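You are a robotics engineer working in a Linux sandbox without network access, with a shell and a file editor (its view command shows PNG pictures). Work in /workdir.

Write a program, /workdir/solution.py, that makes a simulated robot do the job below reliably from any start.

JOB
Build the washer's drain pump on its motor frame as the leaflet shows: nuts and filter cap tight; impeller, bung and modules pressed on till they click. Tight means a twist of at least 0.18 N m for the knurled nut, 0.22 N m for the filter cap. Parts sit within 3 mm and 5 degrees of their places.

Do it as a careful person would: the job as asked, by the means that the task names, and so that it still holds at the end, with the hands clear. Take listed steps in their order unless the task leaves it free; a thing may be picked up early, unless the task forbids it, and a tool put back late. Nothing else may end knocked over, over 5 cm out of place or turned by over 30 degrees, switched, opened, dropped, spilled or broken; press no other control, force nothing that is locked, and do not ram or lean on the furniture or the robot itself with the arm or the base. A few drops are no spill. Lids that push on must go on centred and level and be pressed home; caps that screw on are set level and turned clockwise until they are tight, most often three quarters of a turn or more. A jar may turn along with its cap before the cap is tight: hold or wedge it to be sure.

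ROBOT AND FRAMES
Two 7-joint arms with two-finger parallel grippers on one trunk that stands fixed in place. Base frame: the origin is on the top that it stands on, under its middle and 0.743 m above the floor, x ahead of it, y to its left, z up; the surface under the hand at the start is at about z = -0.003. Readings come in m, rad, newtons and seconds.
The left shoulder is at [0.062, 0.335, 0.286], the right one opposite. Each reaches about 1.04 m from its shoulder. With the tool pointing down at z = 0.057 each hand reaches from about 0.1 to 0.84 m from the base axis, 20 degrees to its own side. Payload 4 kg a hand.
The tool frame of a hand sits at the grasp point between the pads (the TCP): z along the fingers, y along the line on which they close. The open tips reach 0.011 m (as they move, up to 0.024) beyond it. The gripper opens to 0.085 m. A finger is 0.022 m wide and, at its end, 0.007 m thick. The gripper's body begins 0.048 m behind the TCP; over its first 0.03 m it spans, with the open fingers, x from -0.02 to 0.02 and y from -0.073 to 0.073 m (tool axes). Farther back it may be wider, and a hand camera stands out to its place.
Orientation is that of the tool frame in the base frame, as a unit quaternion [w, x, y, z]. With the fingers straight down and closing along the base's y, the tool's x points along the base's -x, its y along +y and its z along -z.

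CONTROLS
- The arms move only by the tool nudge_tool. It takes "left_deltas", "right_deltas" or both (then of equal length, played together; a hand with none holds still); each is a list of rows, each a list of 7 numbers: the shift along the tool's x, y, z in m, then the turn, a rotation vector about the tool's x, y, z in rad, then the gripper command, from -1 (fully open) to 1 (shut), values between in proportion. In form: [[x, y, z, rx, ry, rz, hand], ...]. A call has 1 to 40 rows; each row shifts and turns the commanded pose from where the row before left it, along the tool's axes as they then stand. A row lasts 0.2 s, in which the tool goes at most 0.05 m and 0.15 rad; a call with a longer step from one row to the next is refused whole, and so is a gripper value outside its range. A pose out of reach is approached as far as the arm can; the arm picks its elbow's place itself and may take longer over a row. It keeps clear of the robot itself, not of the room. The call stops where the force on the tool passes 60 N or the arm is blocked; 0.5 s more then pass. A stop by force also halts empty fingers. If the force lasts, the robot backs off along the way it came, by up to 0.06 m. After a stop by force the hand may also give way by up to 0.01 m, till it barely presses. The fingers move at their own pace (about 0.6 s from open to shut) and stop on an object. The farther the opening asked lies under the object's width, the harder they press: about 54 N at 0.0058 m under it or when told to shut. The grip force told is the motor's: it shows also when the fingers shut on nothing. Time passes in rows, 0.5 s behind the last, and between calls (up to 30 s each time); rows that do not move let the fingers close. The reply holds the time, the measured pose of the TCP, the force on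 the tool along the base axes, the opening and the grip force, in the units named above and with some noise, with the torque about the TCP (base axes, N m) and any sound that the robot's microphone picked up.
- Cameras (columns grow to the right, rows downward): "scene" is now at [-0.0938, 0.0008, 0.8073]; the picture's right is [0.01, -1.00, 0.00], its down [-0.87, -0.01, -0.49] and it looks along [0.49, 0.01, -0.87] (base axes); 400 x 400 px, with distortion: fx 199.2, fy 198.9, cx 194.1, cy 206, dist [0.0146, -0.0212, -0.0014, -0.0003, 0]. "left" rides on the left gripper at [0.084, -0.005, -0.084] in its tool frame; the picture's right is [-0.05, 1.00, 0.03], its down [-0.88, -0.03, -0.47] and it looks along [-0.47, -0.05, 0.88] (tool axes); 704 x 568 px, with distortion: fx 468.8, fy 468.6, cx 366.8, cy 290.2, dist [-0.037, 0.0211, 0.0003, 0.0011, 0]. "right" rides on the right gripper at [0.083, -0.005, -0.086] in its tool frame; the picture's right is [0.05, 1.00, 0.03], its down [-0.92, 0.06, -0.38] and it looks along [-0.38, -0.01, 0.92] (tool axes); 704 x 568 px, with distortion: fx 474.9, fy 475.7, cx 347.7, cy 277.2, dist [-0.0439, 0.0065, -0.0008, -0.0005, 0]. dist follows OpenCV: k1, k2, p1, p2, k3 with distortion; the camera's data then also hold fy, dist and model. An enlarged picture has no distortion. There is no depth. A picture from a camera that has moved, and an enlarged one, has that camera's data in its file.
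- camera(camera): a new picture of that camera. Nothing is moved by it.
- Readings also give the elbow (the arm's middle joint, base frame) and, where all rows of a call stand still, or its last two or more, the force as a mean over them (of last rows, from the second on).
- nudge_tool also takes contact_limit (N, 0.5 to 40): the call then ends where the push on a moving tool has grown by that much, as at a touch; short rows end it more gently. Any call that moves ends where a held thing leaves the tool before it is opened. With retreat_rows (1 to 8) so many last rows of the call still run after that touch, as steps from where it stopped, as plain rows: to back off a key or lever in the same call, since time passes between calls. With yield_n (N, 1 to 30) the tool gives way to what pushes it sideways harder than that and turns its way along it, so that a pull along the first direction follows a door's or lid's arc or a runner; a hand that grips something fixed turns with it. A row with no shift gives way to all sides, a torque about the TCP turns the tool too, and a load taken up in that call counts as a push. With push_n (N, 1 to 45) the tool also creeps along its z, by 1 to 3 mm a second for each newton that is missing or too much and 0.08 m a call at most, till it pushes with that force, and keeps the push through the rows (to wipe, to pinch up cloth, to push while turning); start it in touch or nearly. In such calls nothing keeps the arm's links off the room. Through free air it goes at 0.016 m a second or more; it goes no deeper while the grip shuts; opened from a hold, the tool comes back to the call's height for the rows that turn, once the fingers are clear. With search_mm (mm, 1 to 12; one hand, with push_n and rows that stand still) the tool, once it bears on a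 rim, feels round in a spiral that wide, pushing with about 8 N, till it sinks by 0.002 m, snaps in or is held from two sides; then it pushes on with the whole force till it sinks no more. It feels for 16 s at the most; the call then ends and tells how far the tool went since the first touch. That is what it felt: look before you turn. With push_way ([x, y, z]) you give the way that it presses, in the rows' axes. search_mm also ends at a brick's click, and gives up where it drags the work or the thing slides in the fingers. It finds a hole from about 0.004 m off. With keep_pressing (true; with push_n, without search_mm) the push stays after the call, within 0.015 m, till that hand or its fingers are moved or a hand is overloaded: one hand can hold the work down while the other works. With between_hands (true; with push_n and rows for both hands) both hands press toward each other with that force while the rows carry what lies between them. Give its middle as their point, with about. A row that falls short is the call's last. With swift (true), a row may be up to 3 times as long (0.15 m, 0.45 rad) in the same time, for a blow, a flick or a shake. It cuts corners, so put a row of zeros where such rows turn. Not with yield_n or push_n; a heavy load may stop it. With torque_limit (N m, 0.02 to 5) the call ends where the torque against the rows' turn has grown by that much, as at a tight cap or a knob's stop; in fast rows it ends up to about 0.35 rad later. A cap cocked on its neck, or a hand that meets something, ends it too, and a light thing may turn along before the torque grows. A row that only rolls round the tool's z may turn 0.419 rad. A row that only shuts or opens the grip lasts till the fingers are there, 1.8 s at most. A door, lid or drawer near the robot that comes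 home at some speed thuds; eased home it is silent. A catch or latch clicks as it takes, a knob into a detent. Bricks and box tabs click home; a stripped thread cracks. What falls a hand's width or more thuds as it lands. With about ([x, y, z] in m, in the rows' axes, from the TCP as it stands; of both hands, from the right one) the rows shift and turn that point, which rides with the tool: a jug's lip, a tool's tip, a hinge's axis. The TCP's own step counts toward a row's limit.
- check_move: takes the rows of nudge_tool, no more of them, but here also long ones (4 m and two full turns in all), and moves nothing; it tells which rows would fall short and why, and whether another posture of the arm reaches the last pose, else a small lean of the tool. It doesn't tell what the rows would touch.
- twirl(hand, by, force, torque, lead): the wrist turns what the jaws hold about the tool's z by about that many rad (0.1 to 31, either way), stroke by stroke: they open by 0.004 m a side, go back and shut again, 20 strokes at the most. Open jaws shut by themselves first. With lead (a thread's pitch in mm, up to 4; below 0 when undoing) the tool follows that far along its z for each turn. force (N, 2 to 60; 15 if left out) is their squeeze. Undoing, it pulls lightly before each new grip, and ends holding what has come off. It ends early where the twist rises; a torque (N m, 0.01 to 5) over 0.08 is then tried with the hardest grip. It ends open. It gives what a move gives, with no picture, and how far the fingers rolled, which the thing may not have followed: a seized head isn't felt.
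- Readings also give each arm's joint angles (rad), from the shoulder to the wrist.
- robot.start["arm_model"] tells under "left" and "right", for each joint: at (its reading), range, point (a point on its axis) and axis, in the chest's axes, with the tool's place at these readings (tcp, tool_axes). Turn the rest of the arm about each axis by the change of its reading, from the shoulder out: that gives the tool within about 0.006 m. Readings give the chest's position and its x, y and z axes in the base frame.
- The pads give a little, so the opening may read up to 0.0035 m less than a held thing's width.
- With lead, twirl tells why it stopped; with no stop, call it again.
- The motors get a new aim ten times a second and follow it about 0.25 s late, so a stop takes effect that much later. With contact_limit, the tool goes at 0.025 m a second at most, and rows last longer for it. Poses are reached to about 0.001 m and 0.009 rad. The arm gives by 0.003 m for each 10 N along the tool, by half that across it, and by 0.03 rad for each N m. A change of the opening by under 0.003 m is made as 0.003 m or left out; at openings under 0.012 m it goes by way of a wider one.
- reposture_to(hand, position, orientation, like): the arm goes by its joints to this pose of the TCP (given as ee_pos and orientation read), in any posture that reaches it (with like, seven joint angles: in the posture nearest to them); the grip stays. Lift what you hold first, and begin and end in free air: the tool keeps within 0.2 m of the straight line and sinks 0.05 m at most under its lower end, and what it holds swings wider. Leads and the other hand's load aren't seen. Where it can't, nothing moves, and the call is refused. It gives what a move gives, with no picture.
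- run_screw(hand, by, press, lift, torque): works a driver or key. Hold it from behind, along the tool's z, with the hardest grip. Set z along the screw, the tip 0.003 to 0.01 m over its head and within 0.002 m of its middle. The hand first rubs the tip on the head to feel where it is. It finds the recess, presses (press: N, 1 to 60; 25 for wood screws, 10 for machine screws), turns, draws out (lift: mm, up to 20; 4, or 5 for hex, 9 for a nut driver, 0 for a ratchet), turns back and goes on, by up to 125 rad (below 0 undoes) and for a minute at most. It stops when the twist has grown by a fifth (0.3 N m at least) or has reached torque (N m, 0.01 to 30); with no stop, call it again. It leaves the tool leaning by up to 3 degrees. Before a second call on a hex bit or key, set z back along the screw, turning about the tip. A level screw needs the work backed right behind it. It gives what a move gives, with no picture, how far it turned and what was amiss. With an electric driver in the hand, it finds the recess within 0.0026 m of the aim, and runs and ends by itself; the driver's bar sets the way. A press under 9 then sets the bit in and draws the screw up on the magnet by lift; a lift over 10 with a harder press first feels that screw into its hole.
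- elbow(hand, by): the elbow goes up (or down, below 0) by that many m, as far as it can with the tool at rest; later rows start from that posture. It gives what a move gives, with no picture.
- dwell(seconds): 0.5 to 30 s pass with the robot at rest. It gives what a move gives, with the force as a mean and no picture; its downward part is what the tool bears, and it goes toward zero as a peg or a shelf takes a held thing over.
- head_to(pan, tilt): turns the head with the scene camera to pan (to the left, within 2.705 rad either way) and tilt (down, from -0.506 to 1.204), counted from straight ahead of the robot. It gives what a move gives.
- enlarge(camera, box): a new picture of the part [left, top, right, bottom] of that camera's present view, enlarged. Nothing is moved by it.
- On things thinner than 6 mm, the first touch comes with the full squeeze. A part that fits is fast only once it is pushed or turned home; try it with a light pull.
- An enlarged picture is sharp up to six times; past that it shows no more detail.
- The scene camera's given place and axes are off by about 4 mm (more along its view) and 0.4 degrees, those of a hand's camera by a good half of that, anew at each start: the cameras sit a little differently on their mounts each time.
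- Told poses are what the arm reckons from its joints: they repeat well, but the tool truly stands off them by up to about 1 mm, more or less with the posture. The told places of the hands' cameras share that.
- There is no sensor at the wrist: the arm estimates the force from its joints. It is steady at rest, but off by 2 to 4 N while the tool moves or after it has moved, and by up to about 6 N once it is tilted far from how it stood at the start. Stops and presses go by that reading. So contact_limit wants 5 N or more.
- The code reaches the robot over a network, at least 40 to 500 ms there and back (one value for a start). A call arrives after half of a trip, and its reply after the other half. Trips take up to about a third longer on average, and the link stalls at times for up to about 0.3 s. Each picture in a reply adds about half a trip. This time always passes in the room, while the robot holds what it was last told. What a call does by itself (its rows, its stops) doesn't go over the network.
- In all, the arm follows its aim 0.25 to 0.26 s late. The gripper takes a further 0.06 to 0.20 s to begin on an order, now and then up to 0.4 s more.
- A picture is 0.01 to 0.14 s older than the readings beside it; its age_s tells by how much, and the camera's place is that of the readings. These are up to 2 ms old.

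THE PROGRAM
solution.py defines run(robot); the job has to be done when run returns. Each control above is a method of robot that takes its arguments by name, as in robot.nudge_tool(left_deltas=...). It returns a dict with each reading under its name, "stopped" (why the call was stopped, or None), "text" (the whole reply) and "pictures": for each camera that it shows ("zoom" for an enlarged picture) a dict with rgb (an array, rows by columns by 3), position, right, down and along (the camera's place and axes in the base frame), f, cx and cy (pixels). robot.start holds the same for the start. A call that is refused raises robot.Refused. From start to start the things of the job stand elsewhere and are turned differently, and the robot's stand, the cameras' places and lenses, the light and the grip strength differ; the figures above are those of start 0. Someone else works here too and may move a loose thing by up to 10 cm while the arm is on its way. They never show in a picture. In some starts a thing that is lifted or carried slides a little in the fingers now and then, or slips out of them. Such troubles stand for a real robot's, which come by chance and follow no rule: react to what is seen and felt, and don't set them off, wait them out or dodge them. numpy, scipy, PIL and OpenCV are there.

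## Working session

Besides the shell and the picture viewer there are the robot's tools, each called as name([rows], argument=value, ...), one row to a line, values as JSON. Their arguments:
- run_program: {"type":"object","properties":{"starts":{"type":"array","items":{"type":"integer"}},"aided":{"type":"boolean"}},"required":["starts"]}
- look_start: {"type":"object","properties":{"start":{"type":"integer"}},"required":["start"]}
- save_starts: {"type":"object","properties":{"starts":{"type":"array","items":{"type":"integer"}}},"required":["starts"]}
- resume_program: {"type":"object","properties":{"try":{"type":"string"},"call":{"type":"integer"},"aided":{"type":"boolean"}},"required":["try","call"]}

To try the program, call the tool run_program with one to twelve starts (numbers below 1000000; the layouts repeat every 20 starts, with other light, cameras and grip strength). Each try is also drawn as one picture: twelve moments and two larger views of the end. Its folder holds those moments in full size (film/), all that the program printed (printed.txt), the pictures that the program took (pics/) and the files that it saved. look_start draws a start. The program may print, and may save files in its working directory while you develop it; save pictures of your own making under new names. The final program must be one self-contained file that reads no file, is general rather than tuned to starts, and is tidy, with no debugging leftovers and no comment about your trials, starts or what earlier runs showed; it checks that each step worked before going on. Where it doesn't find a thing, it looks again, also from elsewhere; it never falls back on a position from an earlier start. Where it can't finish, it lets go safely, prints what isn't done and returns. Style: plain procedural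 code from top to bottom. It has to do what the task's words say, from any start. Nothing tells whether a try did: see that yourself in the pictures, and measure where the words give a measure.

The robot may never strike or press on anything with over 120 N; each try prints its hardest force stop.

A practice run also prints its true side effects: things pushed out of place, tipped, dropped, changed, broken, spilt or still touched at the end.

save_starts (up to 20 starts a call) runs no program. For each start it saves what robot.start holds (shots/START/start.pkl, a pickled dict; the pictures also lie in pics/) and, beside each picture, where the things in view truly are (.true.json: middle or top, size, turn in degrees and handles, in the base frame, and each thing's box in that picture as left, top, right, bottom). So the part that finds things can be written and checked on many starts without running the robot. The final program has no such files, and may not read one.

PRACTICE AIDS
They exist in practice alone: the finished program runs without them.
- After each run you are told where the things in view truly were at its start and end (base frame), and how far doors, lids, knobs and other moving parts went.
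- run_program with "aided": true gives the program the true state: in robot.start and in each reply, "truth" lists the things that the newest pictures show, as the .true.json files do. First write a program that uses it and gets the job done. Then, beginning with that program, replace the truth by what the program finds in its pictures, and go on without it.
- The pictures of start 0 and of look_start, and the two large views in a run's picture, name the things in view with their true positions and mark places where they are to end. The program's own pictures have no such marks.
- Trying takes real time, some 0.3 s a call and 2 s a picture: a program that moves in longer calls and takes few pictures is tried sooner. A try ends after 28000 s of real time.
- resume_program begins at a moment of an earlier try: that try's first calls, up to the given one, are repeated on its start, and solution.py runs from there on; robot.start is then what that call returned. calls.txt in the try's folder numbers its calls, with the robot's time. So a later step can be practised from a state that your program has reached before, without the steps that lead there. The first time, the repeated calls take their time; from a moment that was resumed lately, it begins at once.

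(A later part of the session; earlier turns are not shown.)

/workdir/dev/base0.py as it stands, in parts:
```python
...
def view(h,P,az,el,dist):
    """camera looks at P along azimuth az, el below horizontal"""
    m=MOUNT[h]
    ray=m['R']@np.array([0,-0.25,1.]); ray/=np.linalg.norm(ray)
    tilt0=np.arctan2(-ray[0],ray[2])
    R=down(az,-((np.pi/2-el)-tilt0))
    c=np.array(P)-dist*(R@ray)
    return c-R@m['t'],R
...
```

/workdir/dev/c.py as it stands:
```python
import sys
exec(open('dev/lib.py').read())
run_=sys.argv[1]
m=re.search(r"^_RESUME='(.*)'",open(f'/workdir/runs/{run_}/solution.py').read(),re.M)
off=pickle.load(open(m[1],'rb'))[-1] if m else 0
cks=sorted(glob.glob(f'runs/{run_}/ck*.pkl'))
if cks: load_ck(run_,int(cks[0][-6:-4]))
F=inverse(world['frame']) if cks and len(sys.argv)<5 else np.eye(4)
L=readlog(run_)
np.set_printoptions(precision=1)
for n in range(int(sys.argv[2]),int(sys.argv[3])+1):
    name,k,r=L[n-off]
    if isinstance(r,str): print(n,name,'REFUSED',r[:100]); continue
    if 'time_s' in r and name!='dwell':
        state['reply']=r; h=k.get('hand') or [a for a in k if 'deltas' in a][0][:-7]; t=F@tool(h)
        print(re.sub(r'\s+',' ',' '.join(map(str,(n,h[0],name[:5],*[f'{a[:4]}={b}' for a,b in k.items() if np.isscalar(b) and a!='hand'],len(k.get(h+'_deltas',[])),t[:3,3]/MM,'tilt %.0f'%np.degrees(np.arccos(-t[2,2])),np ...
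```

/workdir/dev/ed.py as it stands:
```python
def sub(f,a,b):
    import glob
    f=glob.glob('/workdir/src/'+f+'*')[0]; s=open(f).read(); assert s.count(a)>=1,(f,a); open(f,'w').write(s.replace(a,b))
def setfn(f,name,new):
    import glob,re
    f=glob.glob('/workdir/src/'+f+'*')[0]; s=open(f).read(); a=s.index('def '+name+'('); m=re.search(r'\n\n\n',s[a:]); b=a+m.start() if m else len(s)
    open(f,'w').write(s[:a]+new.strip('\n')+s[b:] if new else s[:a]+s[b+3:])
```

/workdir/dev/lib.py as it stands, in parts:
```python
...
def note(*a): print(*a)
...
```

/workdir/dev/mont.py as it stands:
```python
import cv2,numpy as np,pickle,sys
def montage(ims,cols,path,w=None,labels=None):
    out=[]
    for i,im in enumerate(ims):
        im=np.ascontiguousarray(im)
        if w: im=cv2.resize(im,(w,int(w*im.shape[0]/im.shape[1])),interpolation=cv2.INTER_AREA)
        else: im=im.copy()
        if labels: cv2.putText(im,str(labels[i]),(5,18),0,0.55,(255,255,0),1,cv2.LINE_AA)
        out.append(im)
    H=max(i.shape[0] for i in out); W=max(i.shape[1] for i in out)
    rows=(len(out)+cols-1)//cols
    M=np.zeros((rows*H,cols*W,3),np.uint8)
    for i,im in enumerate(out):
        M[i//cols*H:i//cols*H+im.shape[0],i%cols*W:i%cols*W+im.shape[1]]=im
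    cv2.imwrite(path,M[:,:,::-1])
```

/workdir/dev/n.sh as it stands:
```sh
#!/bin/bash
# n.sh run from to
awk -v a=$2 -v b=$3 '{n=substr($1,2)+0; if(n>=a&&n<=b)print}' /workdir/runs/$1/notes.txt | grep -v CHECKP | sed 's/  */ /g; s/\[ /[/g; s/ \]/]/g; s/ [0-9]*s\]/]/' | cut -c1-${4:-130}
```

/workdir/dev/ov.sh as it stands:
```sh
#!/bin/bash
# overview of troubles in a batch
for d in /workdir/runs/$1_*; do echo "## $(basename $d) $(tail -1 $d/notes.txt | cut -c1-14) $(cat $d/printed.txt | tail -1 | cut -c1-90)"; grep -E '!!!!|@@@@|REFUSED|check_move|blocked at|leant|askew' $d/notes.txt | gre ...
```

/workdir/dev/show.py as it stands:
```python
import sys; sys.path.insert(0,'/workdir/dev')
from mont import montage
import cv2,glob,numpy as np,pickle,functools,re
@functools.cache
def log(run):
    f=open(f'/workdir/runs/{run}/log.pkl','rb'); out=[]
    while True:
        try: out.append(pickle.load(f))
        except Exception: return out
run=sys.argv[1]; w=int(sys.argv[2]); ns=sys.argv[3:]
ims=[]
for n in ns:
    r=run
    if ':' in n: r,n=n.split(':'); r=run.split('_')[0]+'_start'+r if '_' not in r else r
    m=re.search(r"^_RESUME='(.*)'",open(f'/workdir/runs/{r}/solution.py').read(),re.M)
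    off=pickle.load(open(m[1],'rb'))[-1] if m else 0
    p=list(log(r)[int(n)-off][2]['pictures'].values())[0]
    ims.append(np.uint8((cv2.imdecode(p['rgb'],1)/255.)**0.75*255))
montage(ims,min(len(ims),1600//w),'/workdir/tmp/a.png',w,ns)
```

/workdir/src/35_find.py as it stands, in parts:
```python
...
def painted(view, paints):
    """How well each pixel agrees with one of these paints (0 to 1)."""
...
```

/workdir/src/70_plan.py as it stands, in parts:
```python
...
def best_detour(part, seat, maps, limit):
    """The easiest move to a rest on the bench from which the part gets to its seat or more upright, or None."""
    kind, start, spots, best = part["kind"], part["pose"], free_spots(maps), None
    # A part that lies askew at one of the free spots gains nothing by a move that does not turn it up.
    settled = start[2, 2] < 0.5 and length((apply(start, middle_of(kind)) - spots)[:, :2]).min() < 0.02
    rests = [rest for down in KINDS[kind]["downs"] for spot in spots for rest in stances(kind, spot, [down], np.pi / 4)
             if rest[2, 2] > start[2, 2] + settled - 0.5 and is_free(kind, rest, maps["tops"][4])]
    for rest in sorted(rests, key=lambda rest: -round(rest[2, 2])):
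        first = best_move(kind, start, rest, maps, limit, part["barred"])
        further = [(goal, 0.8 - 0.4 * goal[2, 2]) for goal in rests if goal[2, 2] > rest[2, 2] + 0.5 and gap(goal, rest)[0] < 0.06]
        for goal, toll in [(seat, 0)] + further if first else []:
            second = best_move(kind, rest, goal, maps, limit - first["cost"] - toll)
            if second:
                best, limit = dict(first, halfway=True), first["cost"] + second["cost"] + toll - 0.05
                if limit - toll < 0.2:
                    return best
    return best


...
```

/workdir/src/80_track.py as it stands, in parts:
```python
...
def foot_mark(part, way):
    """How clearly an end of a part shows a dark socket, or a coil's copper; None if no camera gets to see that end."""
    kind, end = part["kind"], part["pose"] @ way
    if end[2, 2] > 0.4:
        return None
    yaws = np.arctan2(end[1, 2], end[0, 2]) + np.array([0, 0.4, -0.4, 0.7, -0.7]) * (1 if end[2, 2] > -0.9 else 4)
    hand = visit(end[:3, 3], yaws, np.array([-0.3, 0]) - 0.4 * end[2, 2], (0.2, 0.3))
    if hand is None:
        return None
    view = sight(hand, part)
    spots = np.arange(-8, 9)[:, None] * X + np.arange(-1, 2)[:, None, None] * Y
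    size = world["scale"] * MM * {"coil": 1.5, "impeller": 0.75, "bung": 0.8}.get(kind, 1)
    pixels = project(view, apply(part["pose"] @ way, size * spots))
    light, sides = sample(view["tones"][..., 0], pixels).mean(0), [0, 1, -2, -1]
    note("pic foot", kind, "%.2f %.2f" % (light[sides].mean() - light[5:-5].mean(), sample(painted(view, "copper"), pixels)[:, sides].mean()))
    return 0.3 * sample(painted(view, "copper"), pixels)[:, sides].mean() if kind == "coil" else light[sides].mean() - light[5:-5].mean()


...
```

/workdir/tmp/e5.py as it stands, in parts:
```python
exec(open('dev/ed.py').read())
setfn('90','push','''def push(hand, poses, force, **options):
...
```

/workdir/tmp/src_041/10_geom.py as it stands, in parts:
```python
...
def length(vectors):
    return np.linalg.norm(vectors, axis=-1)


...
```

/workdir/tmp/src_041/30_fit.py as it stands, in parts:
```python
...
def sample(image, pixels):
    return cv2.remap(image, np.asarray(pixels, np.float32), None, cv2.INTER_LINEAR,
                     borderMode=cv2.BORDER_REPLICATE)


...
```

resume_program(try="041_start84", call=675)

```text
start 84: the program ran to its end; ended at 2238 s after 188 calls; force stops 0; side effects: none; picture: runs/043_start84/film.png
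truly, at the start (base frame, m): magnet rotor middle [0.278, 0.111, 0.029], turned -164.0 degrees; copper coil middle [0.368, 0.128, 0.012], turned 176.0 degrees; copper coil middle [0.318, -0.187, 0.012], turned 154.0 degrees; bearing plate middle [0.272, 0.349, 0.008], turned 67.0 degrees; shaft seal middle [0.494, 0.302, 0.004], turned -51.0 degrees; housing gasket middle [0.186, 0.326, 0.002]; pump housing middle [0.415, -0.089, 0.028], turned 164.0 degrees; rubber buffer middle [0.34, 0.277, 0.003], turned -111.0 degrees; rubber buffer middle [0.298, -0.325, 0.003], turned 126.0 degrees; lint filter middle [0.422, 0.227, 0.02], turned -55.0 degrees; impeller middle [0.422, 0.311, 0.005], turned 168.0 degrees; knurled nut middle [0.194, -0.004, 0.006], turned -25.0 degrees; knurled nut middle [0.156, -0.263, 0.006], turned 55.0 degrees; filter cap middle [0.459, -0.298, 0.018], turned 150.0 degrees; cut-out module middle [0.347, 0.071, 0.006], turned -180.0 degrees; capacitor module middle [0.315, 0.142, 0.006], turned -1.0 degrees
truly, at the end (base frame, m): copper coil middle [0.475, 0.118, 0.034], turned 174.0 degrees; copper coil middle [0.469, 0.061, 0.034], turned 84.0 degrees; bearing plate middle [0.472, 0.089, 0.061], turned 84.0 degrees; shaft seal middle [0.472, 0.089, 0.064], turned -41.0 degrees; housing gasket middle [0.471, 0.088, 0.062]; pump housing middle [0.472, 0.089, 0.096], turned -96.0 degrees; rubber buffer middle [0.479, 0.15, 0.076], turned -115.0 degrees; lint filter middle [0.472, 0.089, 0.115], turned -76.0 degrees; impeller middle [0.472, 0.089, 0.079], turned 173.0 degrees; filter cap middle [0.472, 0.089, 0.133], turned 38.0 degrees; drain bung middle [0.43, 0.093, 0.094], turned -147.0 degrees; cut-out module middle [0.424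, 0.132, 0.031], turned -96.0 degrees; capacitor module middle [0.416, 0.057, 0.03], turned 84.0 degrees; drive belt pack middle [0.332, -0.438, 0.028], turned -84.0 degrees; drain hose pack middle [0.424, 0.605, 0.028], turned -38.0 degrees
```

```bash
cd /workdir; dev/n.sh 043_start84 0 9999 130 | grep -v -E "kept|frame|push" | head -40
```

```text
[649] seems cut-out [426.55 130.74 22.18] 0.67 up -0.9
[667] pic examined cut-out 4 [('0.69', 'up 0.68', '12'), ('0.64', 'up -0.79', '12')]
[670] sight cut-out left 0.76 [0.86 1.16 0.] [-0. -0. 4.25]
[670] pic foot cut-out -0.00 1.00
[670] == plan cut-out right 0.25 lean -47 halfway
[676] sight cut-out right 0.64 [4.46 -1.15 0.] [-0. 0. -0.06]
[680] gripped 20.6 of 20.8, 46 N, 0.98 [-0.02 -0.03 -1.05] [0.08 0.2 -3.48]
[687] slip 0.70 0.99 [-0.03 -0. -0.22] [0.17 -3.75 0.18] gap 0.71
[702] pic examined cut-out 3 [('0.96', 'up 1.00', '-0'), ('0.63', 'up -0.00', '-0')]
[705] sight cut-out right 0.98 [0.08 -0.37 -0.] [-0. -0.01 0.03]
[705] pic foot cut-out 0.15 0.72
[705] == plan cut-out left 0.02 lean 10 halfway
[711] sight cut-out left 0.96 [0.54 -0.71 -0.01] [0.07 0.01 0.13]
[715] gripped 20.6 of 20.8, 45 N, 0.84 [0.06 -0.32 -0.19] [0.31 -0.7 0.06]
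[738] pic examined cut-out 3 [('0.97', 'up 0.00', '-0'), ('0.41', 'up -0.00', '-0')]
[741] sight cut-out right 0.99 [0.54 0.1 -0.01] [0.01 -0. -0.11]
[741] pic foot cut-out 0.66 1.00
[744] sight cut-out right 0.98 [-0.46 0.38 -0.01] [-0.01 0. 0.24]
[744] pic foot cut-out 0.02 1.00
[744] == plan cut-out right 1.19 lean -30 
[748] sight cut-out right 0.97 [0.01 -0.82 -0.] [0.01 -0. 0.02]
[752] gripped 20.6 of 20.8, 43 N, 0.98 [-0.02 -0.28 -0.31] [-1. 0.17 1.28]
[758] elbow [0.05 -0.03 0.58] [0.08 -0.03 0.58] [0.12 0.03 0.5] [0.1 -0.41 0.1]
[764] lowered [0.36 -0.37 4.77] [0.1 0.6 -1.1] True None
[775] end [-0.14 -0.27 -0.13]
[785] top [0.38 -1.08 0.9] [-0.48 0. -0.88]
[785] top pressed [0.38 -1.08 0.9]
[789] pic seat cut-out 0.82 [0.19 0.05 1.2] 0.61
[789] == plan bung left 0.33 lean -10 
[793] elbow [0.07 0.03 0.58] [0.1 0.03 0.58] [0.13 0.04 0.58] [0.45 -0.28 -0.36]
[795] sight bung left 0.98 [0.65 -1.73 -0.] [-0.01 -0.01 1.6]
[799] gripped 14.7 of 15.1, 38 N, 0.88 [0.26 0.15 -0.06] [0.08 0.07 -0.01]
[810] lowered [-0.14 -0.33 5.48] [1.1 -0.8 -1.1] True None
[815] end [-0.44 -0.13 0.18]
[820] pic seat bung 0.94 [0.01 0.06 0.14] 0.54
```

```bash
cd /workdir && python dev/c.py 043_start84 764 786 | cut -c1-110; python dev/show.py 043_start84 400 676 705 741 760
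```

```text
764 r nudge cont=8 7 [-37.7 -74.1 45.3] tilt 60 [ 0.1 0.6 -1.1] w20.6 stopped in row 6 (right hand): the force
766 r nudge push=9 6 [-37.7 -74.2 44.8] tilt 61 [-3. -3.1 8.1] w20.6 
767 r nudge push=13 6 [-37.7 -74.4 44.3] tilt 61 [-3. -3.8 12.2] w20.6 
768 r nudge push=17 6 [-37.6 -74.4 43.1] tilt 61 [-3.8 -3.5 17.4] w20.6 
769 r nudge push=21 6 [-37.7 -74.4 40.7] tilt 61 [-3.4 -4.2 20.5] w20.6 
770 r nudge push=25 6 [-37.7 -74.5 40.6] tilt 62 [-3.8 -3.3 24.8] w20.6 
771 r nudge push=29 6 [-37.7 -74.6 40.5] tilt 62 [-4.4 -3.9 28.6] w20.6 
772 r nudge push=33 6 [-37.7 -74.6 40.5] tilt 62 [-4. -2.5 33.2] w20.6 
773 r nudge push=37 6 [-37.7 -74.6 40.4] tilt 62 [-4.8 -3.2 36.5] w20.6 
776 r nudge 2 [-37.6 -74.3 40.8] tilt 61 [ 1.3 1.4 14. ] w20.6 
777 r nudge 1 [-37.5 -74.3 40.8] tilt 61 [0.2 0.4 0.8] w26.9 
778 r nudge 9 [-35.1 -75.1 90.6] tilt 60 [-1.1 0.4 0.3] w26.9 
779 r nudge 4 [-34.7 -75. 186.2] tilt 60 [ 0.2 -0.5 -0.1] w26.9 
781 r nudge 31 [ 698.3 -139.8 350.7] tilt 23 [ 0. -0.9 -1.4] w85.1 
783 l nudge 29 [-38.7 -53.5 181.5] tilt 29 [ 3.4 0.3 -3.5] w0.0 
784 l nudge 4 [-39.3 -53.2 100.2] tilt 29 [1.6 0.2 0.1] w0.0 
785 l nudge cont=8 14 [-38.5 -52.5 70.9] tilt 29 [ 1.7 -1.6 -1.7] w0.0 snap stopped in row 14 (left hand): the
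786 l nudge 7 [-38.2 -52.2 130.7] tilt 29 [ 1. 0. -2.1] w0.0 
```

View /workdir/tmp/a.png

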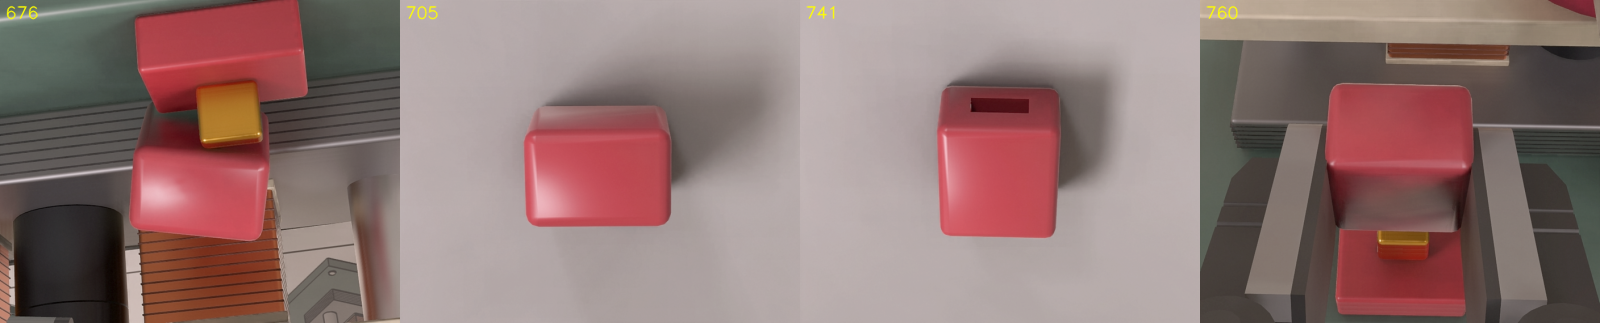

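```bash
cd /workdir && python - <<'E'
exec(open('dev/ed.py').read())
sub('80','''    light, sides = sample(view["tones"][..., 0], pixels).mean(0), [0, 1, -2, -1]
    note("pic foot", kind, "%.2f %.2f" % (light[sides].mean() - light[5:-5].mean(), sample(painted(view, "copper"), pixels)[:, sides].mean()))
    return 0.3 * sample(painted(view, "copper"), pixels)[:, sides].mean() if kind == "coil" else light[sides].mean() - light[5:-5].mean()
''','''    if kind == "coil":
        return 0.3 * sample(painted(view, "copper"), pixels)[:, [0, 1, -2, -1]].mean()
    light = sample(view["tones"][..., 0], pixels).mean(0)
    note("pic foot", kind, "%.2f" % (min(light[:2].mean(), light[-2:].mean()) - light[5:-5].mean()))
    return min(light[:2].mean(), light[-2:].mean()) - light[5:-5].mean()
''')
sub('70','''    # A part that lies askew at one of the free spots gains nothing by a move that does not turn it up.
    settled = start[2, 2] < 0.5 and length(''','''    # A part that already lies fairly well at a free spot gains little by a move that does not turn it up.
    settled = limit < 0.45 and start[2, 2] < 0.5 and length(''')
E
./mk
```

```text
(no output)
```

run_program(starts=[87,88,89,90,91,92,94,96,97,98,103,105])

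```text
start 87: the program ran to its end; ended at 5030 s after 2734 calls; force stops 0; side effects: none; picture: runs/044_start87/film.png
truly, at the start (base frame, m): magnet rotor middle [0.321, 0.195, 0.025], turned 8.0 degrees; copper coil middle [0.506, 0.121, 0.008], turned -60.0 degrees; copper coil middle [0.429, -0.369, 0.008], turned -100.0 degrees; bearing plate middle [0.362, 0.352, 0.005], turned 26.0 degrees; shaft seal middle [0.654, 0.31, 0.001], turned -82.0 degrees; housing gasket middle [0.149, 0.238, -0.001]; pump housing middle [0.485, -0.252, 0.024], turned -77.0 degrees; rubber buffer middle [0.391, -0.263, 0.0], turned 103.0 degrees; rubber buffer middle [0.663, -0.322, 0.0], turned -100.0 degrees; lint filter middle [0.197, 0.162, 0.016], turned 88.0 degrees; impeller middle [0.473, 0.148, 0.002], turned -12.0 degrees; knurled nut middle [0.298, -0.236, 0.002], turned 97.0 degrees; knurled nut middle [0.234, -0.326, 0.002], turned 77.0 degrees; filter cap middle [0.549, -0.411, 0.015], turned -93.0 degrees; drain bung middle [0.327, -0.344, 0.004], turned -28.0 degrees; cut-out module middle [0.573, -0.082, 0.002], turned -58.0 degrees
truly, at the end (base frame, m): magnet rotor middle [0.493, -0.015, 0.048], turned 9.0 degrees; copper coil middle [0.496, -0.043, 0.031], turned -83.0 degrees; bearing plate middle [0.493, -0.015, 0.057], turned 96.0 degrees; shaft seal middle [0.493, -0.015, 0.06], turned 138.0 degrees; pump housing middle [0.493, -0.015, 0.091], turned -84.0 degrees; impeller middle [0.493, -0.015, 0.075], turned -83.0 degrees; filter cap middle [0.493, -0.015, 0.128], turned 122.0 degrees; drain bung middle [0.327, -0.344, 0.004], turned -28.0 degrees; cut-out module middle [0.3, -0.059, 0.002], turned -90.0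 degrees; capacitor module middle [0.262, 0.047, 0.002], turned -180.0 degrees; drive belt pack middle [0.428, -0.56, 0.101], turned -65.0 degrees; drain hose pack middle [0.316, 0.495, 0.025], turned -69.0 degrees
Gave up, as no grasp takes the capacitor to its seat. Not fitted: capacitor, cut-out, bung

start 88: the program ran to its end; ended at 2067 s after 833 calls; force stops 0; side effects: none; picture: runs/044_start88/film.png
truly, at the start (base frame, m): magnet rotor middle [0.446, 0.127, 0.024], turned 25.0 degrees; copper coil middle [0.429, -0.217, 0.007], turned -11.0 degrees; copper coil middle [0.304, -0.229, 0.007], turned -56.0 degrees; bearing plate middle [0.485, 0.287, 0.014], turned 29.0 degrees; shaft seal middle [0.411, -0.496, -0.001], turned -164.0 degrees; housing gasket middle [0.275, 0.013, -0.003]; pump housing middle [0.489, -0.388, 0.023], turned -162.0 degrees; lint filter middle [0.292, -0.353, 0.015], turned -56.0 degrees; impeller middle [0.297, -0.51, 0.0], turned -114.0 degrees; knurled nut middle [0.3, -0.074, 0.0], turned 60.0 degrees; knurled nut middle [0.375, -0.154, 0.0], turned -62.0 degrees; filter cap middle [0.379, 0.014, 0.014], turned 30.0 degrees; drain bung middle [0.279, -0.175, 0.002], turned 97.0 degrees; cut-out module middle [0.368, -0.393, 0.0], turned 82.0 degrees; capacitor module middle [0.573, -0.151, 0.0], turned 174.0 degrees; drive belt pack middle [0.434, -0.612, 0.023], turned -71.0 degrees
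truly, at the end (base frame, m): magnet rotor middle [0.492, -0.086, 0.047], turned -17.0 degrees; copper coil middle [0.489, -0.058, 0.03], turned 6.0 degrees; copper coil middle [0.496, -0.115, 0.03], turned -84.0 degrees; bearing plate middle [0.492, -0.086, 0.057], turned 96.0 degrees; housing gasket middle [0.492, -0.087, 0.058]; pump housing middle [0.493, -0.087, 0.093], turned -84.0 degrees; knurled nut middle [0.499, -0.15, 0.084], turned 1.0 degrees; filter cap middle [0.493, -0.087, 0.131], turned -156.0 degrees; drain bung middle [0.449, -0.091, 0.091], turned -19.0 degrees; capacitor module middle [0.443, -0.13, 0.025], turned 95.0 degrees; drive belt pack middle [0.434, -0.612, 0.023], turned -71.0 degrees; drain hose pack middle [0.332, 0.414, 0.023], turned -76.0 degrees; wall bracket pack middle [0.276, 0.851, 0.023], turned -85.0 degrees

start 89: the program ran to its end; ended at 2056 s after 807 calls; force stops 0; side effects: none; picture: runs/044_start89/film.png
truly, at the start (base frame, m): magnet rotor middle [0.243, 0.104, 0.02], turned 21.0 degrees; copper coil middle [0.356, -0.103, 0.004], turned -34.0 degrees; copper coil middle [0.246, -0.319, 0.004], turned -78.0 degrees; bearing plate middle [0.471, 0.427, 0.009], turned -18.0 degrees; shaft seal middle [0.321, -0.026, -0.004], turned -102.0 degrees; housing gasket middle [0.35, 0.287, -0.006]; pump housing middle [0.563, -0.27, 0.019], turned 152.0 degrees; rubber buffer middle [0.346, 0.086, -0.005], turned 2.0 degrees; rubber buffer middle [0.346, 0.043, -0.005], turned 17.0 degrees; lint filter middle [0.514, 0.259, 0.012], turned 171.0 degrees; impeller middle [0.386, 0.042, -0.003], turned -142.0 degrees; knurled nut middle [0.387, 0.192, -0.002], turned 66.0 degrees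; knurled nut middle [0.429, 0.335, -0.002], turned 99.0 degrees; filter cap middle [0.273, 0.32, 0.01], turned 125.0 degrees; cut-out module middle [0.45, -0.053, -0.002], turned -102.0 degrees; capacitor module middle [0.47, -0.095, -0.002], turned -18.0 degrees
truly, at the end (base frame, m): copper coil middle [0.476, 0.085, 0.026], turned -5.0 degrees; copper coil middle [0.471, 0.03, 0.026], turned -95.0 degrees; bearing plate middle [0.473, 0.057, 0.053], turned -95.0 degrees; housing gasket middle [0.472, 0.058, 0.053]; pump housing middle [0.474, 0.058, 0.087], turned -95.0 degrees; lint filter middle [0.475, 0.057, 0.106], turned 138.0 degrees; knurled nut middle [0.479, 0.119, 0.079], turned -10.0 degrees; knurled nut middle [0.468, -0.004, 0.079], turned 8.0 degrees; filter cap middle [0.474, 0.058, 0.123], turned 53.0 degrees; drain bung middle [0.432, 0.061, 0.085], turned 161.0 degrees; drain hose pack middle [0.373, 0.599, 0.022], turned -84.0 degrees; drive belt pack middle [0.269, -0.452, 0.022], turned -103.0 degrees

start 90: the program ran to its end; ended at 4965 s after 2573 calls; force stops 1, the hardest at 60 N; side effects: none; picture: runs/044_start90/film.png
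truly, at the start (base frame, m): magnet rotor middle [0.387, 0.141, 0.028], turned -27.0 degrees; copper coil middle [0.553, 0.187, 0.011], turned -104.0 degrees; copper coil middle [0.348, 0.017, 0.011], turned 52.0 degrees; bearing plate middle [0.228, 0.22, 0.012], turned 129.0 degrees; shaft seal middle [0.442, 0.202, 0.002], turned 28.0 degrees; housing gasket middle [0.324, 0.083, 0.0]; pump housing middle [0.565, -0.196, 0.027], turned -79.0 degrees; rubber buffer middle [0.325, -0.161, 0.001], turned 106.0 degrees; lint filter middle [0.484, -0.318, 0.019], turned -92.0 degrees; impeller middle [0.264, -0.353, 0.004], turned 67.0 degrees; knurled nut middle [0.405, -0.107, 0.004], turned 169.0 degrees; knurled nut middle [0.379, -0.226, 0.004], turned 114.0 degrees; filter cap middle [0.553, -0.315, 0.017], turned -110.0 degrees; drain bung middle [0.414, -0.15, 0.006], turned 58.0 degrees; cut-out module middle [0.225, -0.125, 0.004], turned -29.0 degrees; capacitor module middle [0.417, -0.187, 0.004], turned 84.0 degrees
truly, at the end (base frame, m): magnet rotor middle [0.502, 0.025, 0.052], turned -34.0 degrees; copper coil middle [0.506, -0.004, 0.034], turned -174.0 degrees; bearing plate middle [0.502, 0.025, 0.062], turned 96.0 degrees; shaft seal middle [0.502, 0.025, 0.065], turned 6.0 degrees; pump housing middle [0.502, 0.026, 0.098], turned -84.0 degrees; knurled nut middle [0.494, 0.089, 0.09], turned -177.0 degrees; knurled nut middle [0.509, -0.04, 0.09], turned 130.0 degrees; filter cap middle [0.503, 0.026, 0.137], turned -77.0 degrees; drain bung middle [0.414, -0.15, 0.006], turned 58.0 degrees; cut-out module middle [0.225, -0.125, 0.004], turned -29.0 degrees; capacitor module middle [0.32, -0.056, 0.004], turned -179.0 degrees; drain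 hose pack middle [0.293, 0.494, 0.028], turned -132.0 degrees; drive belt pack middle [0.426, -0.503, 0.028], turned -95.0 degrees; door seal pack middle [0.572, 0.538, 0.043], turned -143.0 degrees
Gave up, as no grasp takes the capacitor to its seat. Not fitted: capacitor, cut-out, bung

start 91: the program ran to its end; ended at 1629 s after 756 calls; force stops 0; side effects: none; picture: runs/044_start91/film.png
truly, at the start (base frame, m): magnet rotor middle [0.444, -0.009, 0.029], turned -173.0 degrees; copper coil middle [0.306, 0.369, 0.011], turned 153.0 degrees; copper coil middle [0.347, -0.105, 0.011], turned -177.0 degrees; bearing plate middle [0.245, 0.198, 0.008], turned 166.0 degrees; shaft seal middle [0.495, -0.227, 0.003], turned 43.0 degrees; housing gasket middle [0.212, 0.45, 0.001]; pump housing middle [0.542, -0.063, 0.028], turned 21.0 degrees; rubber buffer middle [0.453, -0.151, 0.002], turned -92.0 degrees; rubber buffer middle [0.291, -0.062, 0.002], turned -80.0 degrees; lint filter middle [0.189, 0.08, 0.02], turned -84.0 degrees; impeller middle [0.325, 0.054, 0.005], turned -168.0 degrees; knurled nut middle [0.511, -0.284, 0.005], turned 130.0 degrees; knurled nut middle [0.542, 0.04, 0.005], turned -175.0 degrees; filter cap middle [0.606, -0.183, 0.018], turned 55.0 degrees; cut-out module middle [0.465, 0.357, 0.005], turned -54.0 degrees; capacitor module middle [0.353, 0.415, 0.005], turned -57.0 degrees
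truly, at the end (base frame, m): copper coil middle [0.455, 0.111, 0.035], turned 7.0 degrees; copper coil middle [0.448, 0.17, 0.035], turned -83.0 degrees; bearing plate middle [0.451, 0.14, 0.063], turned 97.0 degrees; housing gasket middle [0.451, 0.138, 0.064]; pump housing middle [0.451, 0.14, 0.098], turned -83.0 degrees; knurled nut middle [0.459, 0.076, 0.09], turned 117.0 degrees; knurled nut middle [0.444, 0.204, 0.09], turned 172.0 degrees; filter cap middle [0.452, 0.14, 0.137], turned 72.0 degrees; drain bung middle [0.408, 0.135, 0.097], turned 66.0 degrees; cut-out module middle [0.393, 0.173, 0.031], turned 98.0 degrees; capacitor module middle [0.403, 0.095, 0.03], turned 96.0 degrees; drain hose pack middle [0.257, 0.658, 0.027], turned -86.0 degrees; drive belt pack middle [0.363, -0.394, 0.027], turned -78.0 degrees; door seal pack middle [0.52, 0.638, 0.044], turned -85.0 degrees; ribbed rest middle [0.486, 0.442, 0.004], turned -108.0 degrees

start 92: the program ran to its end; ended at 2420 s after 1049 calls; force stops 0; side effects: none; picture: runs/044_start92/film.png
truly, at the start (base frame, m): magnet rotor middle [0.283, -0.22, 0.029], turned 10.0 degrees; copper coil middle [0.227, -0.075, 0.011], turned 74.0 degrees; copper coil middle [0.346, 0.003, 0.011], turned 64.0 degrees; bearing plate middle [0.325, 0.392, 0.008], turned 89.0 degrees; shaft seal middle [0.314, -0.164, 0.003], turned -57.0 degrees; housing gasket middle [0.54, 0.383, 0.001]; pump housing middle [0.519, -0.157, 0.028], turned -102.0 degrees; rubber buffer middle [0.359, -0.074, 0.002], turned -148.0 degrees; rubber buffer middle [0.34, 0.204, 0.002], turned 133.0 degrees; lint filter middle [0.434, -0.373, 0.019], turned -100.0 degrees; impeller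 middle [0.334, 0.132, 0.004], turned 73.0 degrees; knurled nut middle [0.39, -0.354, 0.005], turned -85.0 degrees; knurled nut middle [0.22, 0.098, 0.005], turned 109.0 degrees; filter cap middle [0.395, 0.191, 0.018], turned -176.0 degrees; drain bung middle [0.565, -0.373, 0.006], turned -2.0 degrees; cut-out module middle [0.651, -0.179, 0.005], turned 74.0 degrees
truly, at the end (base frame, m): magnet rotor middle [0.466, 0.031, 0.052], turned 14.0 degrees; copper coil middle [0.469, 0.002, 0.035], turned 94.0 degrees; copper coil middle [0.463, 0.062, 0.035], turned 95.0 degrees; bearing plate middle [0.466, 0.032, 0.063], turned -86.0 degrees; shaft seal middle [0.466, 0.031, 0.066], turned 96.0 degrees; housing gasket middle [0.466, 0.034, 0.064]; pump housing middle [0.466, 0.032, 0.099], turned -85.0 degrees; rubber buffer middle [0.472, -0.033, 0.079], turned -138.0 degrees; rubber buffer middle [0.461, 0.097, 0.079], turned -177.0 degrees; impeller middle [0.466, 0.031, 0.081], turned 5.0 degrees; knurled nut middle [0.46, 0.097, 0.09], turned -54.0 degrees; filter cap middle [0.467, 0.032, 0.138], turned 117.0 degrees; drain bung middle [0.422, 0.028, 0.097], turned 48.0 degrees; cut-out module middle [0.409, 0.067, 0.03], turned 95.0 degrees; capacitor module middle [0.415, -0.012, 0.03], turned 95.0 degrees; drain hose pack middle [0.281, 0.567, 0.028], turned -85.0 degrees

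start 94: the program ran to its end; ended at 1703 s after 780 calls; force stops 0; side effects: none; picture: runs/044_start94/film.png
truly, at the start (base frame, m): magnet rotor middle [0.222, 0.161, 0.025], turned -130.0 degrees; copper coil middle [0.293, 0.123, 0.008], turned -132.0 degrees; copper coil middle [0.628, 0.346, 0.008], turned 91.0 degrees; bearing plate middle [0.42, 0.216, 0.011], turned 89.0 degrees; shaft seal middle [0.357, 0.03, -0.001], turned -12.0 degrees; housing gasket middle [0.31, 0.464, -0.002]; pump housing middle [0.462, -0.125, 0.024], turned -167.0 degrees; rubber buffer middle [0.463, 0.391, -0.001], turned -26.0 degrees; rubber buffer middle [0.423, -0.334, -0.001], turned 4.0 degrees; lint filter middle [0.26, -0.309, 0.016], turned -78.0 degrees; impeller middle [0.412, -0.252, 0.001], turned 166.0 degrees; knurled nut middle [0.581, -0.219, 0.001], turned 156.0 degrees; knurled nut middle [0.187, -0.177, 0.001], turned -176.0 degrees; filter cap middle [0.506, -0.277, 0.014], turned -177.0 degrees; drain bung middle [0.556, 0.069, 0.003], turned 23.0 degrees; cut-out module middle [0.309, -0.043, 0.001], turned -109.0 degrees
truly, at the end (base frame, m): copper coil middle [0.481, 0.048, 0.031], turned -94.0 degrees; copper coil middle [0.486, 0.105, 0.031], turned -5.0 degrees; bearing plate middle [0.484, 0.076, 0.058], turned 86.0 degrees; shaft seal middle [0.484, 0.076, 0.061], turned -24.0 degrees; housing gasket middle [0.483, 0.075, 0.059]; pump housing middle [0.484, 0.075, 0.093], turned -94.0 degrees; rubber buffer middle [0.48, 0.013, 0.073], turned -75.0 degrees; knurled nut middle [0.488, 0.139, 0.085], turned 5.0 degrees; filter cap middle [0.484, 0.075, 0.131], turned 139.0 degrees; drain bung middle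 [0.441, 0.078, 0.091], turned 34.0 degrees; drain hose pack middle [0.4, 0.574, 0.024], turned -139.0 degrees; drive belt pack middle [0.325, -0.459, 0.024], turned 85.0 degrees

start 96: the program ran to its end; ended at 1919 s after 807 calls; force stops 1, the hardest at 60 N; side effects: none; picture: runs/044_start96/film.png
truly, at the start (base frame, m): magnet rotor middle [0.314, 0.534, 0.024], turned -131.0 degrees; copper coil middle [0.106, 0.009, 0.007], turned 49.0 degrees; copper coil middle [0.274, 0.5, 0.007], turned -130.0 degrees; bearing plate middle [0.584, 0.428, 0.003], turned 120.0 degrees; shaft seal middle [0.381, -0.167, -0.002], turned -98.0 degrees; housing gasket middle [0.341, 0.372, -0.004]; pump housing middle [0.455, -0.04, 0.023], turned -80.0 degrees; rubber buffer middle [0.461, 0.551, -0.003], turned 92.0 degrees; rubber buffer middle [0.284, 0.255, -0.003], turned -120.0 degrees; lint filter middle [0.475, -0.223, 0.015], turned -92.0 degrees; impeller middle [0.339, 0.251, 0.0], turned 152.0 degrees; knurled nut middle [0.271, 0.083, 0.0], turned 112.0 degrees; knurled nut middle [0.407, -0.294, 0.0], turned -100.0 degrees; filter cap middle [0.318, 0.158, 0.013], turned -102.0 degrees; drain bung middle [0.293, -0.125, 0.002], turned 42.0 degrees; cut-out module middle [0.246, 0.181, 0.0], turned -112.0 degrees
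truly, at the end (base frame, m): copper coil middle [0.437, 0.12, 0.03], turned 84.0 degrees; copper coil middle [0.443, 0.177, 0.03], turned 85.0 degrees; bearing plate middle [0.44, 0.148, 0.057], turned 84.0 degrees; housing gasket middle [0.442, 0.15, 0.058]; pump housing middle [0.441, 0.149, 0.093], turned -95.0 degrees; rubber buffer middle [0.447, 0.212, 0.073], turned 85.0 degrees; impeller middle [0.44, 0.148, 0.075], turned 175.0 degrees; knurled nut middle [0.446, 0.212, 0.084], turned 110.0 degrees; knurled nut middle [0.434, 0.085, 0.084], turned 123.0 degrees; filter cap middle [0.441, 0.149, 0.131], turned 111.0 degrees; drain bung middle [0.398, 0.153, 0.091], turned 166.0 degrees; cut-out module middle [0.391, 0.192, 0.026], turned 84.0 degrees; drive belt pack middle [0.258, -0.351, 0.093], turned -135.0 degrees; drain hose pack middle [0.372, 0.702, 0.024], turned -93.0 degrees

start 97: the program ran to its end; ended at 1702 s after 783 calls; force stops 0; side effects: none; picture: runs/044_start97/film.png
truly, at the start (base frame, m): magnet rotor middle [0.302, 0.157, 0.026], turned -80.0 degrees; copper coil middle [0.367, -0.005, 0.009], turned 103.0 degrees; copper coil middle [0.461, -0.267, 0.009], turned -124.0 degrees; bearing plate middle [0.368, 0.275, 0.006], turned 165.0 degrees; housing gasket middle [0.227, 0.547, -0.001]; pump housing middle [0.531, -0.11, 0.025], turned -132.0 degrees; rubber buffer middle [0.574, 0.017, 0.0], turned 160.0 degrees; rubber buffer middle [0.369, 0.044, 0.0], turned 81.0 degrees; lint filter middle [0.325, -0.12, 0.017], turned -3.0 degrees; impeller middle [0.309, 0.111, 0.002], turned -61.0 degrees; knurled nut middle [0.302, -0.051, 0.003], turned 92.0 degrees; knurled nut middle [0.52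, 0.252, 0.003], turned -126.0 degrees; filter cap middle [0.267, 0.367, 0.016], turned 128.0 degrees; drain bung middle [0.517, 0.02, 0.004], turned 54.0 degrees; cut-out module middle [0.37, -0.209, 0.003], turned 160.0 degrees; capacitor module middle [0.554, 0.201, 0.003], turned -8.0 degrees
truly, at the end (base frame, m): magnet rotor middle [0.489, 0.131, 0.048], turned -115.0 degrees; copper coil middle [0.489, 0.103, 0.031], turned 179.0 degrees; copper coil middle [0.49, 0.159, 0.031], turned -90.0 degrees; bearing plate middle [0.49, 0.131, 0.058], turned 89.0 degrees; housing gasket middle [0.489, 0.132, 0.059]; pump housing middle [0.49, 0.131, 0.092], turned -91.0 degrees; rubber buffer middle [0.49, 0.192, 0.073], turned 160.0 degrees; rubber buffer middle [0.49, 0.069, 0.073], turned 64.0 degrees; impeller middle [0.489, 0.131, 0.075], turned -1.0 degrees; knurled nut middle [0.49, 0.192, 0.084], turned 122.0 degrees; knurled nut middle [0.489, 0.069, 0.084], turned 100.0 degrees; filter cap middle [0.49, 0.131, 0.129], turned 49.0 degrees; drain bung middle [0.448, 0.131, 0.09], turned -37.0 degrees; capacitor module middle [0.439, 0.094, 0.028], turned 89.0 degrees; drain hose pack middle [0.363, 0.635, 0.025], turned -126.0 degrees; drive belt pack middle [0.365, -0.413, 0.025], turned -92.0 degrees

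start 98: the program ran to its end; ended at 1630 s after 755 calls; force stops 0; side effects: none; picture: runs/044_start98/film.png
truly, at the start (base frame, m): magnet rotor middle [0.289, 0.182, 0.025], turned 138.0 degrees; copper coil middle [0.582, -0.059, 0.008], turned -172.0 degrees; copper coil middle [0.18, -0.122, 0.008], turned -178.0 degrees; bearing plate middle [0.304, 0.266, 0.005], turned -5.0 degrees; shaft seal middle [0.227, -0.096, 0.0], turned -41.0 degrees; housing gasket middle [0.478, 0.308, -0.001]; pump housing middle [0.45, -0.089, 0.024], turned -88.0 degrees; rubber buffer middle [0.424, -0.276, -0.001], turned -132.0 degrees; rubber buffer middle [0.356, 0.036, -0.001], turned -128.0 degrees; lint filter middle [0.321, 0.337, 0.016], turned -129.0 degrees; impeller middle [0.527, 0.447, 0.002], turned 123.0 degrees; knurled nut middle [0.542, 0.177, 0.002], turned 112.0 degrees; knurled nut middle [0.337, -0.085, 0.002], turned 98.0 degrees; filter cap middle [0.619, -0.165, 0.015], turned 153.0 degrees; drain bung middle [0.626, 0.471, 0.004], turned -88.0 degrees; cut-out module middle [0.265, 0.006, 0.002], turned 177.0 degrees
truly, at the end (base frame, m):

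start 103: the program ran to its end; ended at 1739 s after 811 calls; force stops 0; side effects: none; picture: runs/044_start103/film.png
truly, at the start (base frame, m): magnet rotor middle [0.343, 0.491, 0.025], turned 40.0 degrees; copper coil middle [0.234, 0.131, 0.009], turned 176.0 degrees; copper coil middle [0.318, 0.33, 0.009], turned 52.0 degrees; bearing plate middle [0.266, 0.232, 0.005], turned 174.0 degrees; shaft seal middle [0.344, -0.245, 0.001], turned -55.0 degrees; housing gasket middle [0.345, 0.546, -0.001]; pump housing middle [0.421, -0.089, 0.024], turned -99.0 degrees; rubber buffer middle [0.292, 0.158, 0.0], turned 173.0 degrees; rubber buffer middle [0.525, 0.168, 0.0], turned 169.0 degrees; lint filter middle [0.514, 0.319, 0.017], turned 80.0 degrees; impeller middle [0.36, 0.407, 0.002], turned -133.0 degrees; knurled nut middle [0.554, 0.409, 0.003], turned -16.0 degrees; knurled nut middle [0.215, -0.162, 0.003], turned -1.0 degrees; filter cap middle [0.479, -0.217, 0.015], turned 33.0 degrees; drain bung middle [0.325, 0.049, 0.004], turned -137.0 degrees; cut-out module middle [0.484, 0.056, 0.003], turned 164.0 degrees
truly, at the end (base frame, m): magnet rotor middle [0.434, 0.173, 0.048], turned -81.0 degrees; copper coil middle [0.432, 0.146, 0.031], turned 177.0 degrees; copper coil middle [0.435, 0.201, 0.031], turned 87.0 degrees; bearing plate middle [0.434, 0.173, 0.057], turned 87.0 degrees; housing gasket middle [0.434, 0.172, 0.058]; pump housing middle [0.434, 0.173, 0.091], turned -93.0 degrees; rubber buffer middle [0.438, 0.234, 0.072], turned -107.0 degrees; lint filter middle [0.434, 0.173, 0.11], turned 63.0 degrees; impeller middle [0.434, 0.173, 0.075], turned 177.0 degrees; knurled nut middle [0.437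, 0.234, 0.083], turned 131.0 degrees; knurled nut middle [0.43, 0.112, 0.083], turned -137.0 degrees; filter cap middle [0.435, 0.173, 0.128], turned 35.0 degrees; drain bung middle [0.393, 0.175, 0.09], turned -51.0 degrees; cut-out module middle [0.385, 0.213, 0.026], turned 86.0 degrees; capacitor module middle [0.381, 0.139, 0.027], turned 86.0 degrees; drain hose pack middle [0.311, 0.689, 0.027], turned -52.0 degrees

start 105: the program ran to its end; ended at 1926 s after 860 calls; force stops 0; side effects: none; picture: runs/044_start105/film.png
truly, at the start (base frame, m): magnet rotor middle [0.304, -0.404, 0.024], turned -23.0 degrees; copper coil middle [0.336, -0.073, 0.006], turned -33.0 degrees; bearing plate middle [0.591, 0.231, 0.011], turned -17.0 degrees; housing gasket middle [0.135, -0.06, -0.004]; pump housing middle [0.443, -0.368, 0.023], turned -90.0 degrees; rubber buffer middle [0.325, -0.281, -0.003], turned 166.0 degrees; lint filter middle [0.441, 0.037, 0.015], turned 160.0 degrees; impeller middle [0.515, 0.07, 0.0], turned 121.0 degrees; filter cap middle [0.32, -0.162, 0.013], turned -124.0 degrees; drain bung middle [0.538, -0.099, 0.002], turned 2.0 degrees; capacitor module middle [0.585, -0.42, 0.0], turned -148.0 degrees; inlet valve pack middle [0.576, -0.66, 0.073], turned -158.0 degrees; leaflet middle [0.682, -0.129, 0.121], turned -97.0 degrees; drive belt pack middle [0.34, -0.634, 0.024], turned -86.0 degrees; ribbed rest middle [0.48, 0.239, -0.001], turned -154.0 degrees
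truly, at the end (base frame, m): copper coil middle [0.467, -0.08, 0.03], turned -93.0 degrees; copper coil middle [0.465, -0.137, 0.03], turned -92.0 degrees; bearing plate middle [0.466, -0.108, 0.057], turned -93.0 degrees; housing gasket middle [0.467, -0.109, 0.058]; pump housing middle [0.466, -0.109, 0.092], turned -93.0 degrees; rubber buffer middle [0.47, -0.045, 0.072], turned 163.0 degrees; lint filter middle [0.467, -0.109, 0.112], turned 157.0 degrees; impeller middle [0.466, -0.108, 0.075], turned 88.0 degrees; filter cap middle [0.467, -0.109, 0.13], turned 7.0 degrees; drain bung middle [0.423, -0.107, 0.09], turned 176.0 degrees; drive belt pack middle [0.34, -0.634, 0.024], turned -86.0 degrees; drain hose pack middle [0.356, 0.43, 0.024], turned -107.0 degrees; inlet valve pack middle [0.576, -0.66, 0.073], turned -158.0 degrees; wall bracket pack middle [0.398, 0.852, 0.024], turned -94.0 degrees
```

```bash
cd /workdir; dev/ov.sh 044 44
```

```text
## 044_start103 [807 1729s] pi 
[707] blocked at [-0.13 -0.57 4.46] [708] ! fingers met something on the way to  
## 044_start105 [860 1926s] no 
[102] ! bung is not between the fingers [192] ! coil is not between the fingers 
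## 044_start87 [2731 5024s] ! Gave up, as no grasp takes the capacitor to its seat. Not fitted: capacitor, cut-out, bung
[266] ! gasket has swung round in the finger [693] ! filter is not between the fingers [974] ! no grasp takes the capacitor to its  
## 044_start88 [829 2056s] pi 
[251] ! gasket has swung round in the finger 
## 044_start89 [804 2046s] pi 
[703] ! cut-out slipped 
## 044_start90 [2570 4958s] ! Gave up, as no grasp takes the capacitor to its seat. Not fitted: capacitor, cut-out, bung
[120] ! coil is not where it was [799] ! no grasp takes the capacitor to its  
## 044_start91 [753 1620s] pi 
[639] push 12 {'search_mm': 3} [-1.9 0.2 -0. 
## 044_start92 [1046 2412s] p 
[240] ! seal slipped [421] ! no grasp takes the seal to its seat 
## 044_start94 [777 1695s] pi 

## 044_start96 [805 1911s] pi 
[122] ! coil is not where it was 
## 044_start97 [780 1697s] pi 
[141] ! rotor slipped [692] ! cut-out is not between the fingers 
## 044_start98 [752 1624s] pi 
[326] ! buffer is not between the fingers 
```

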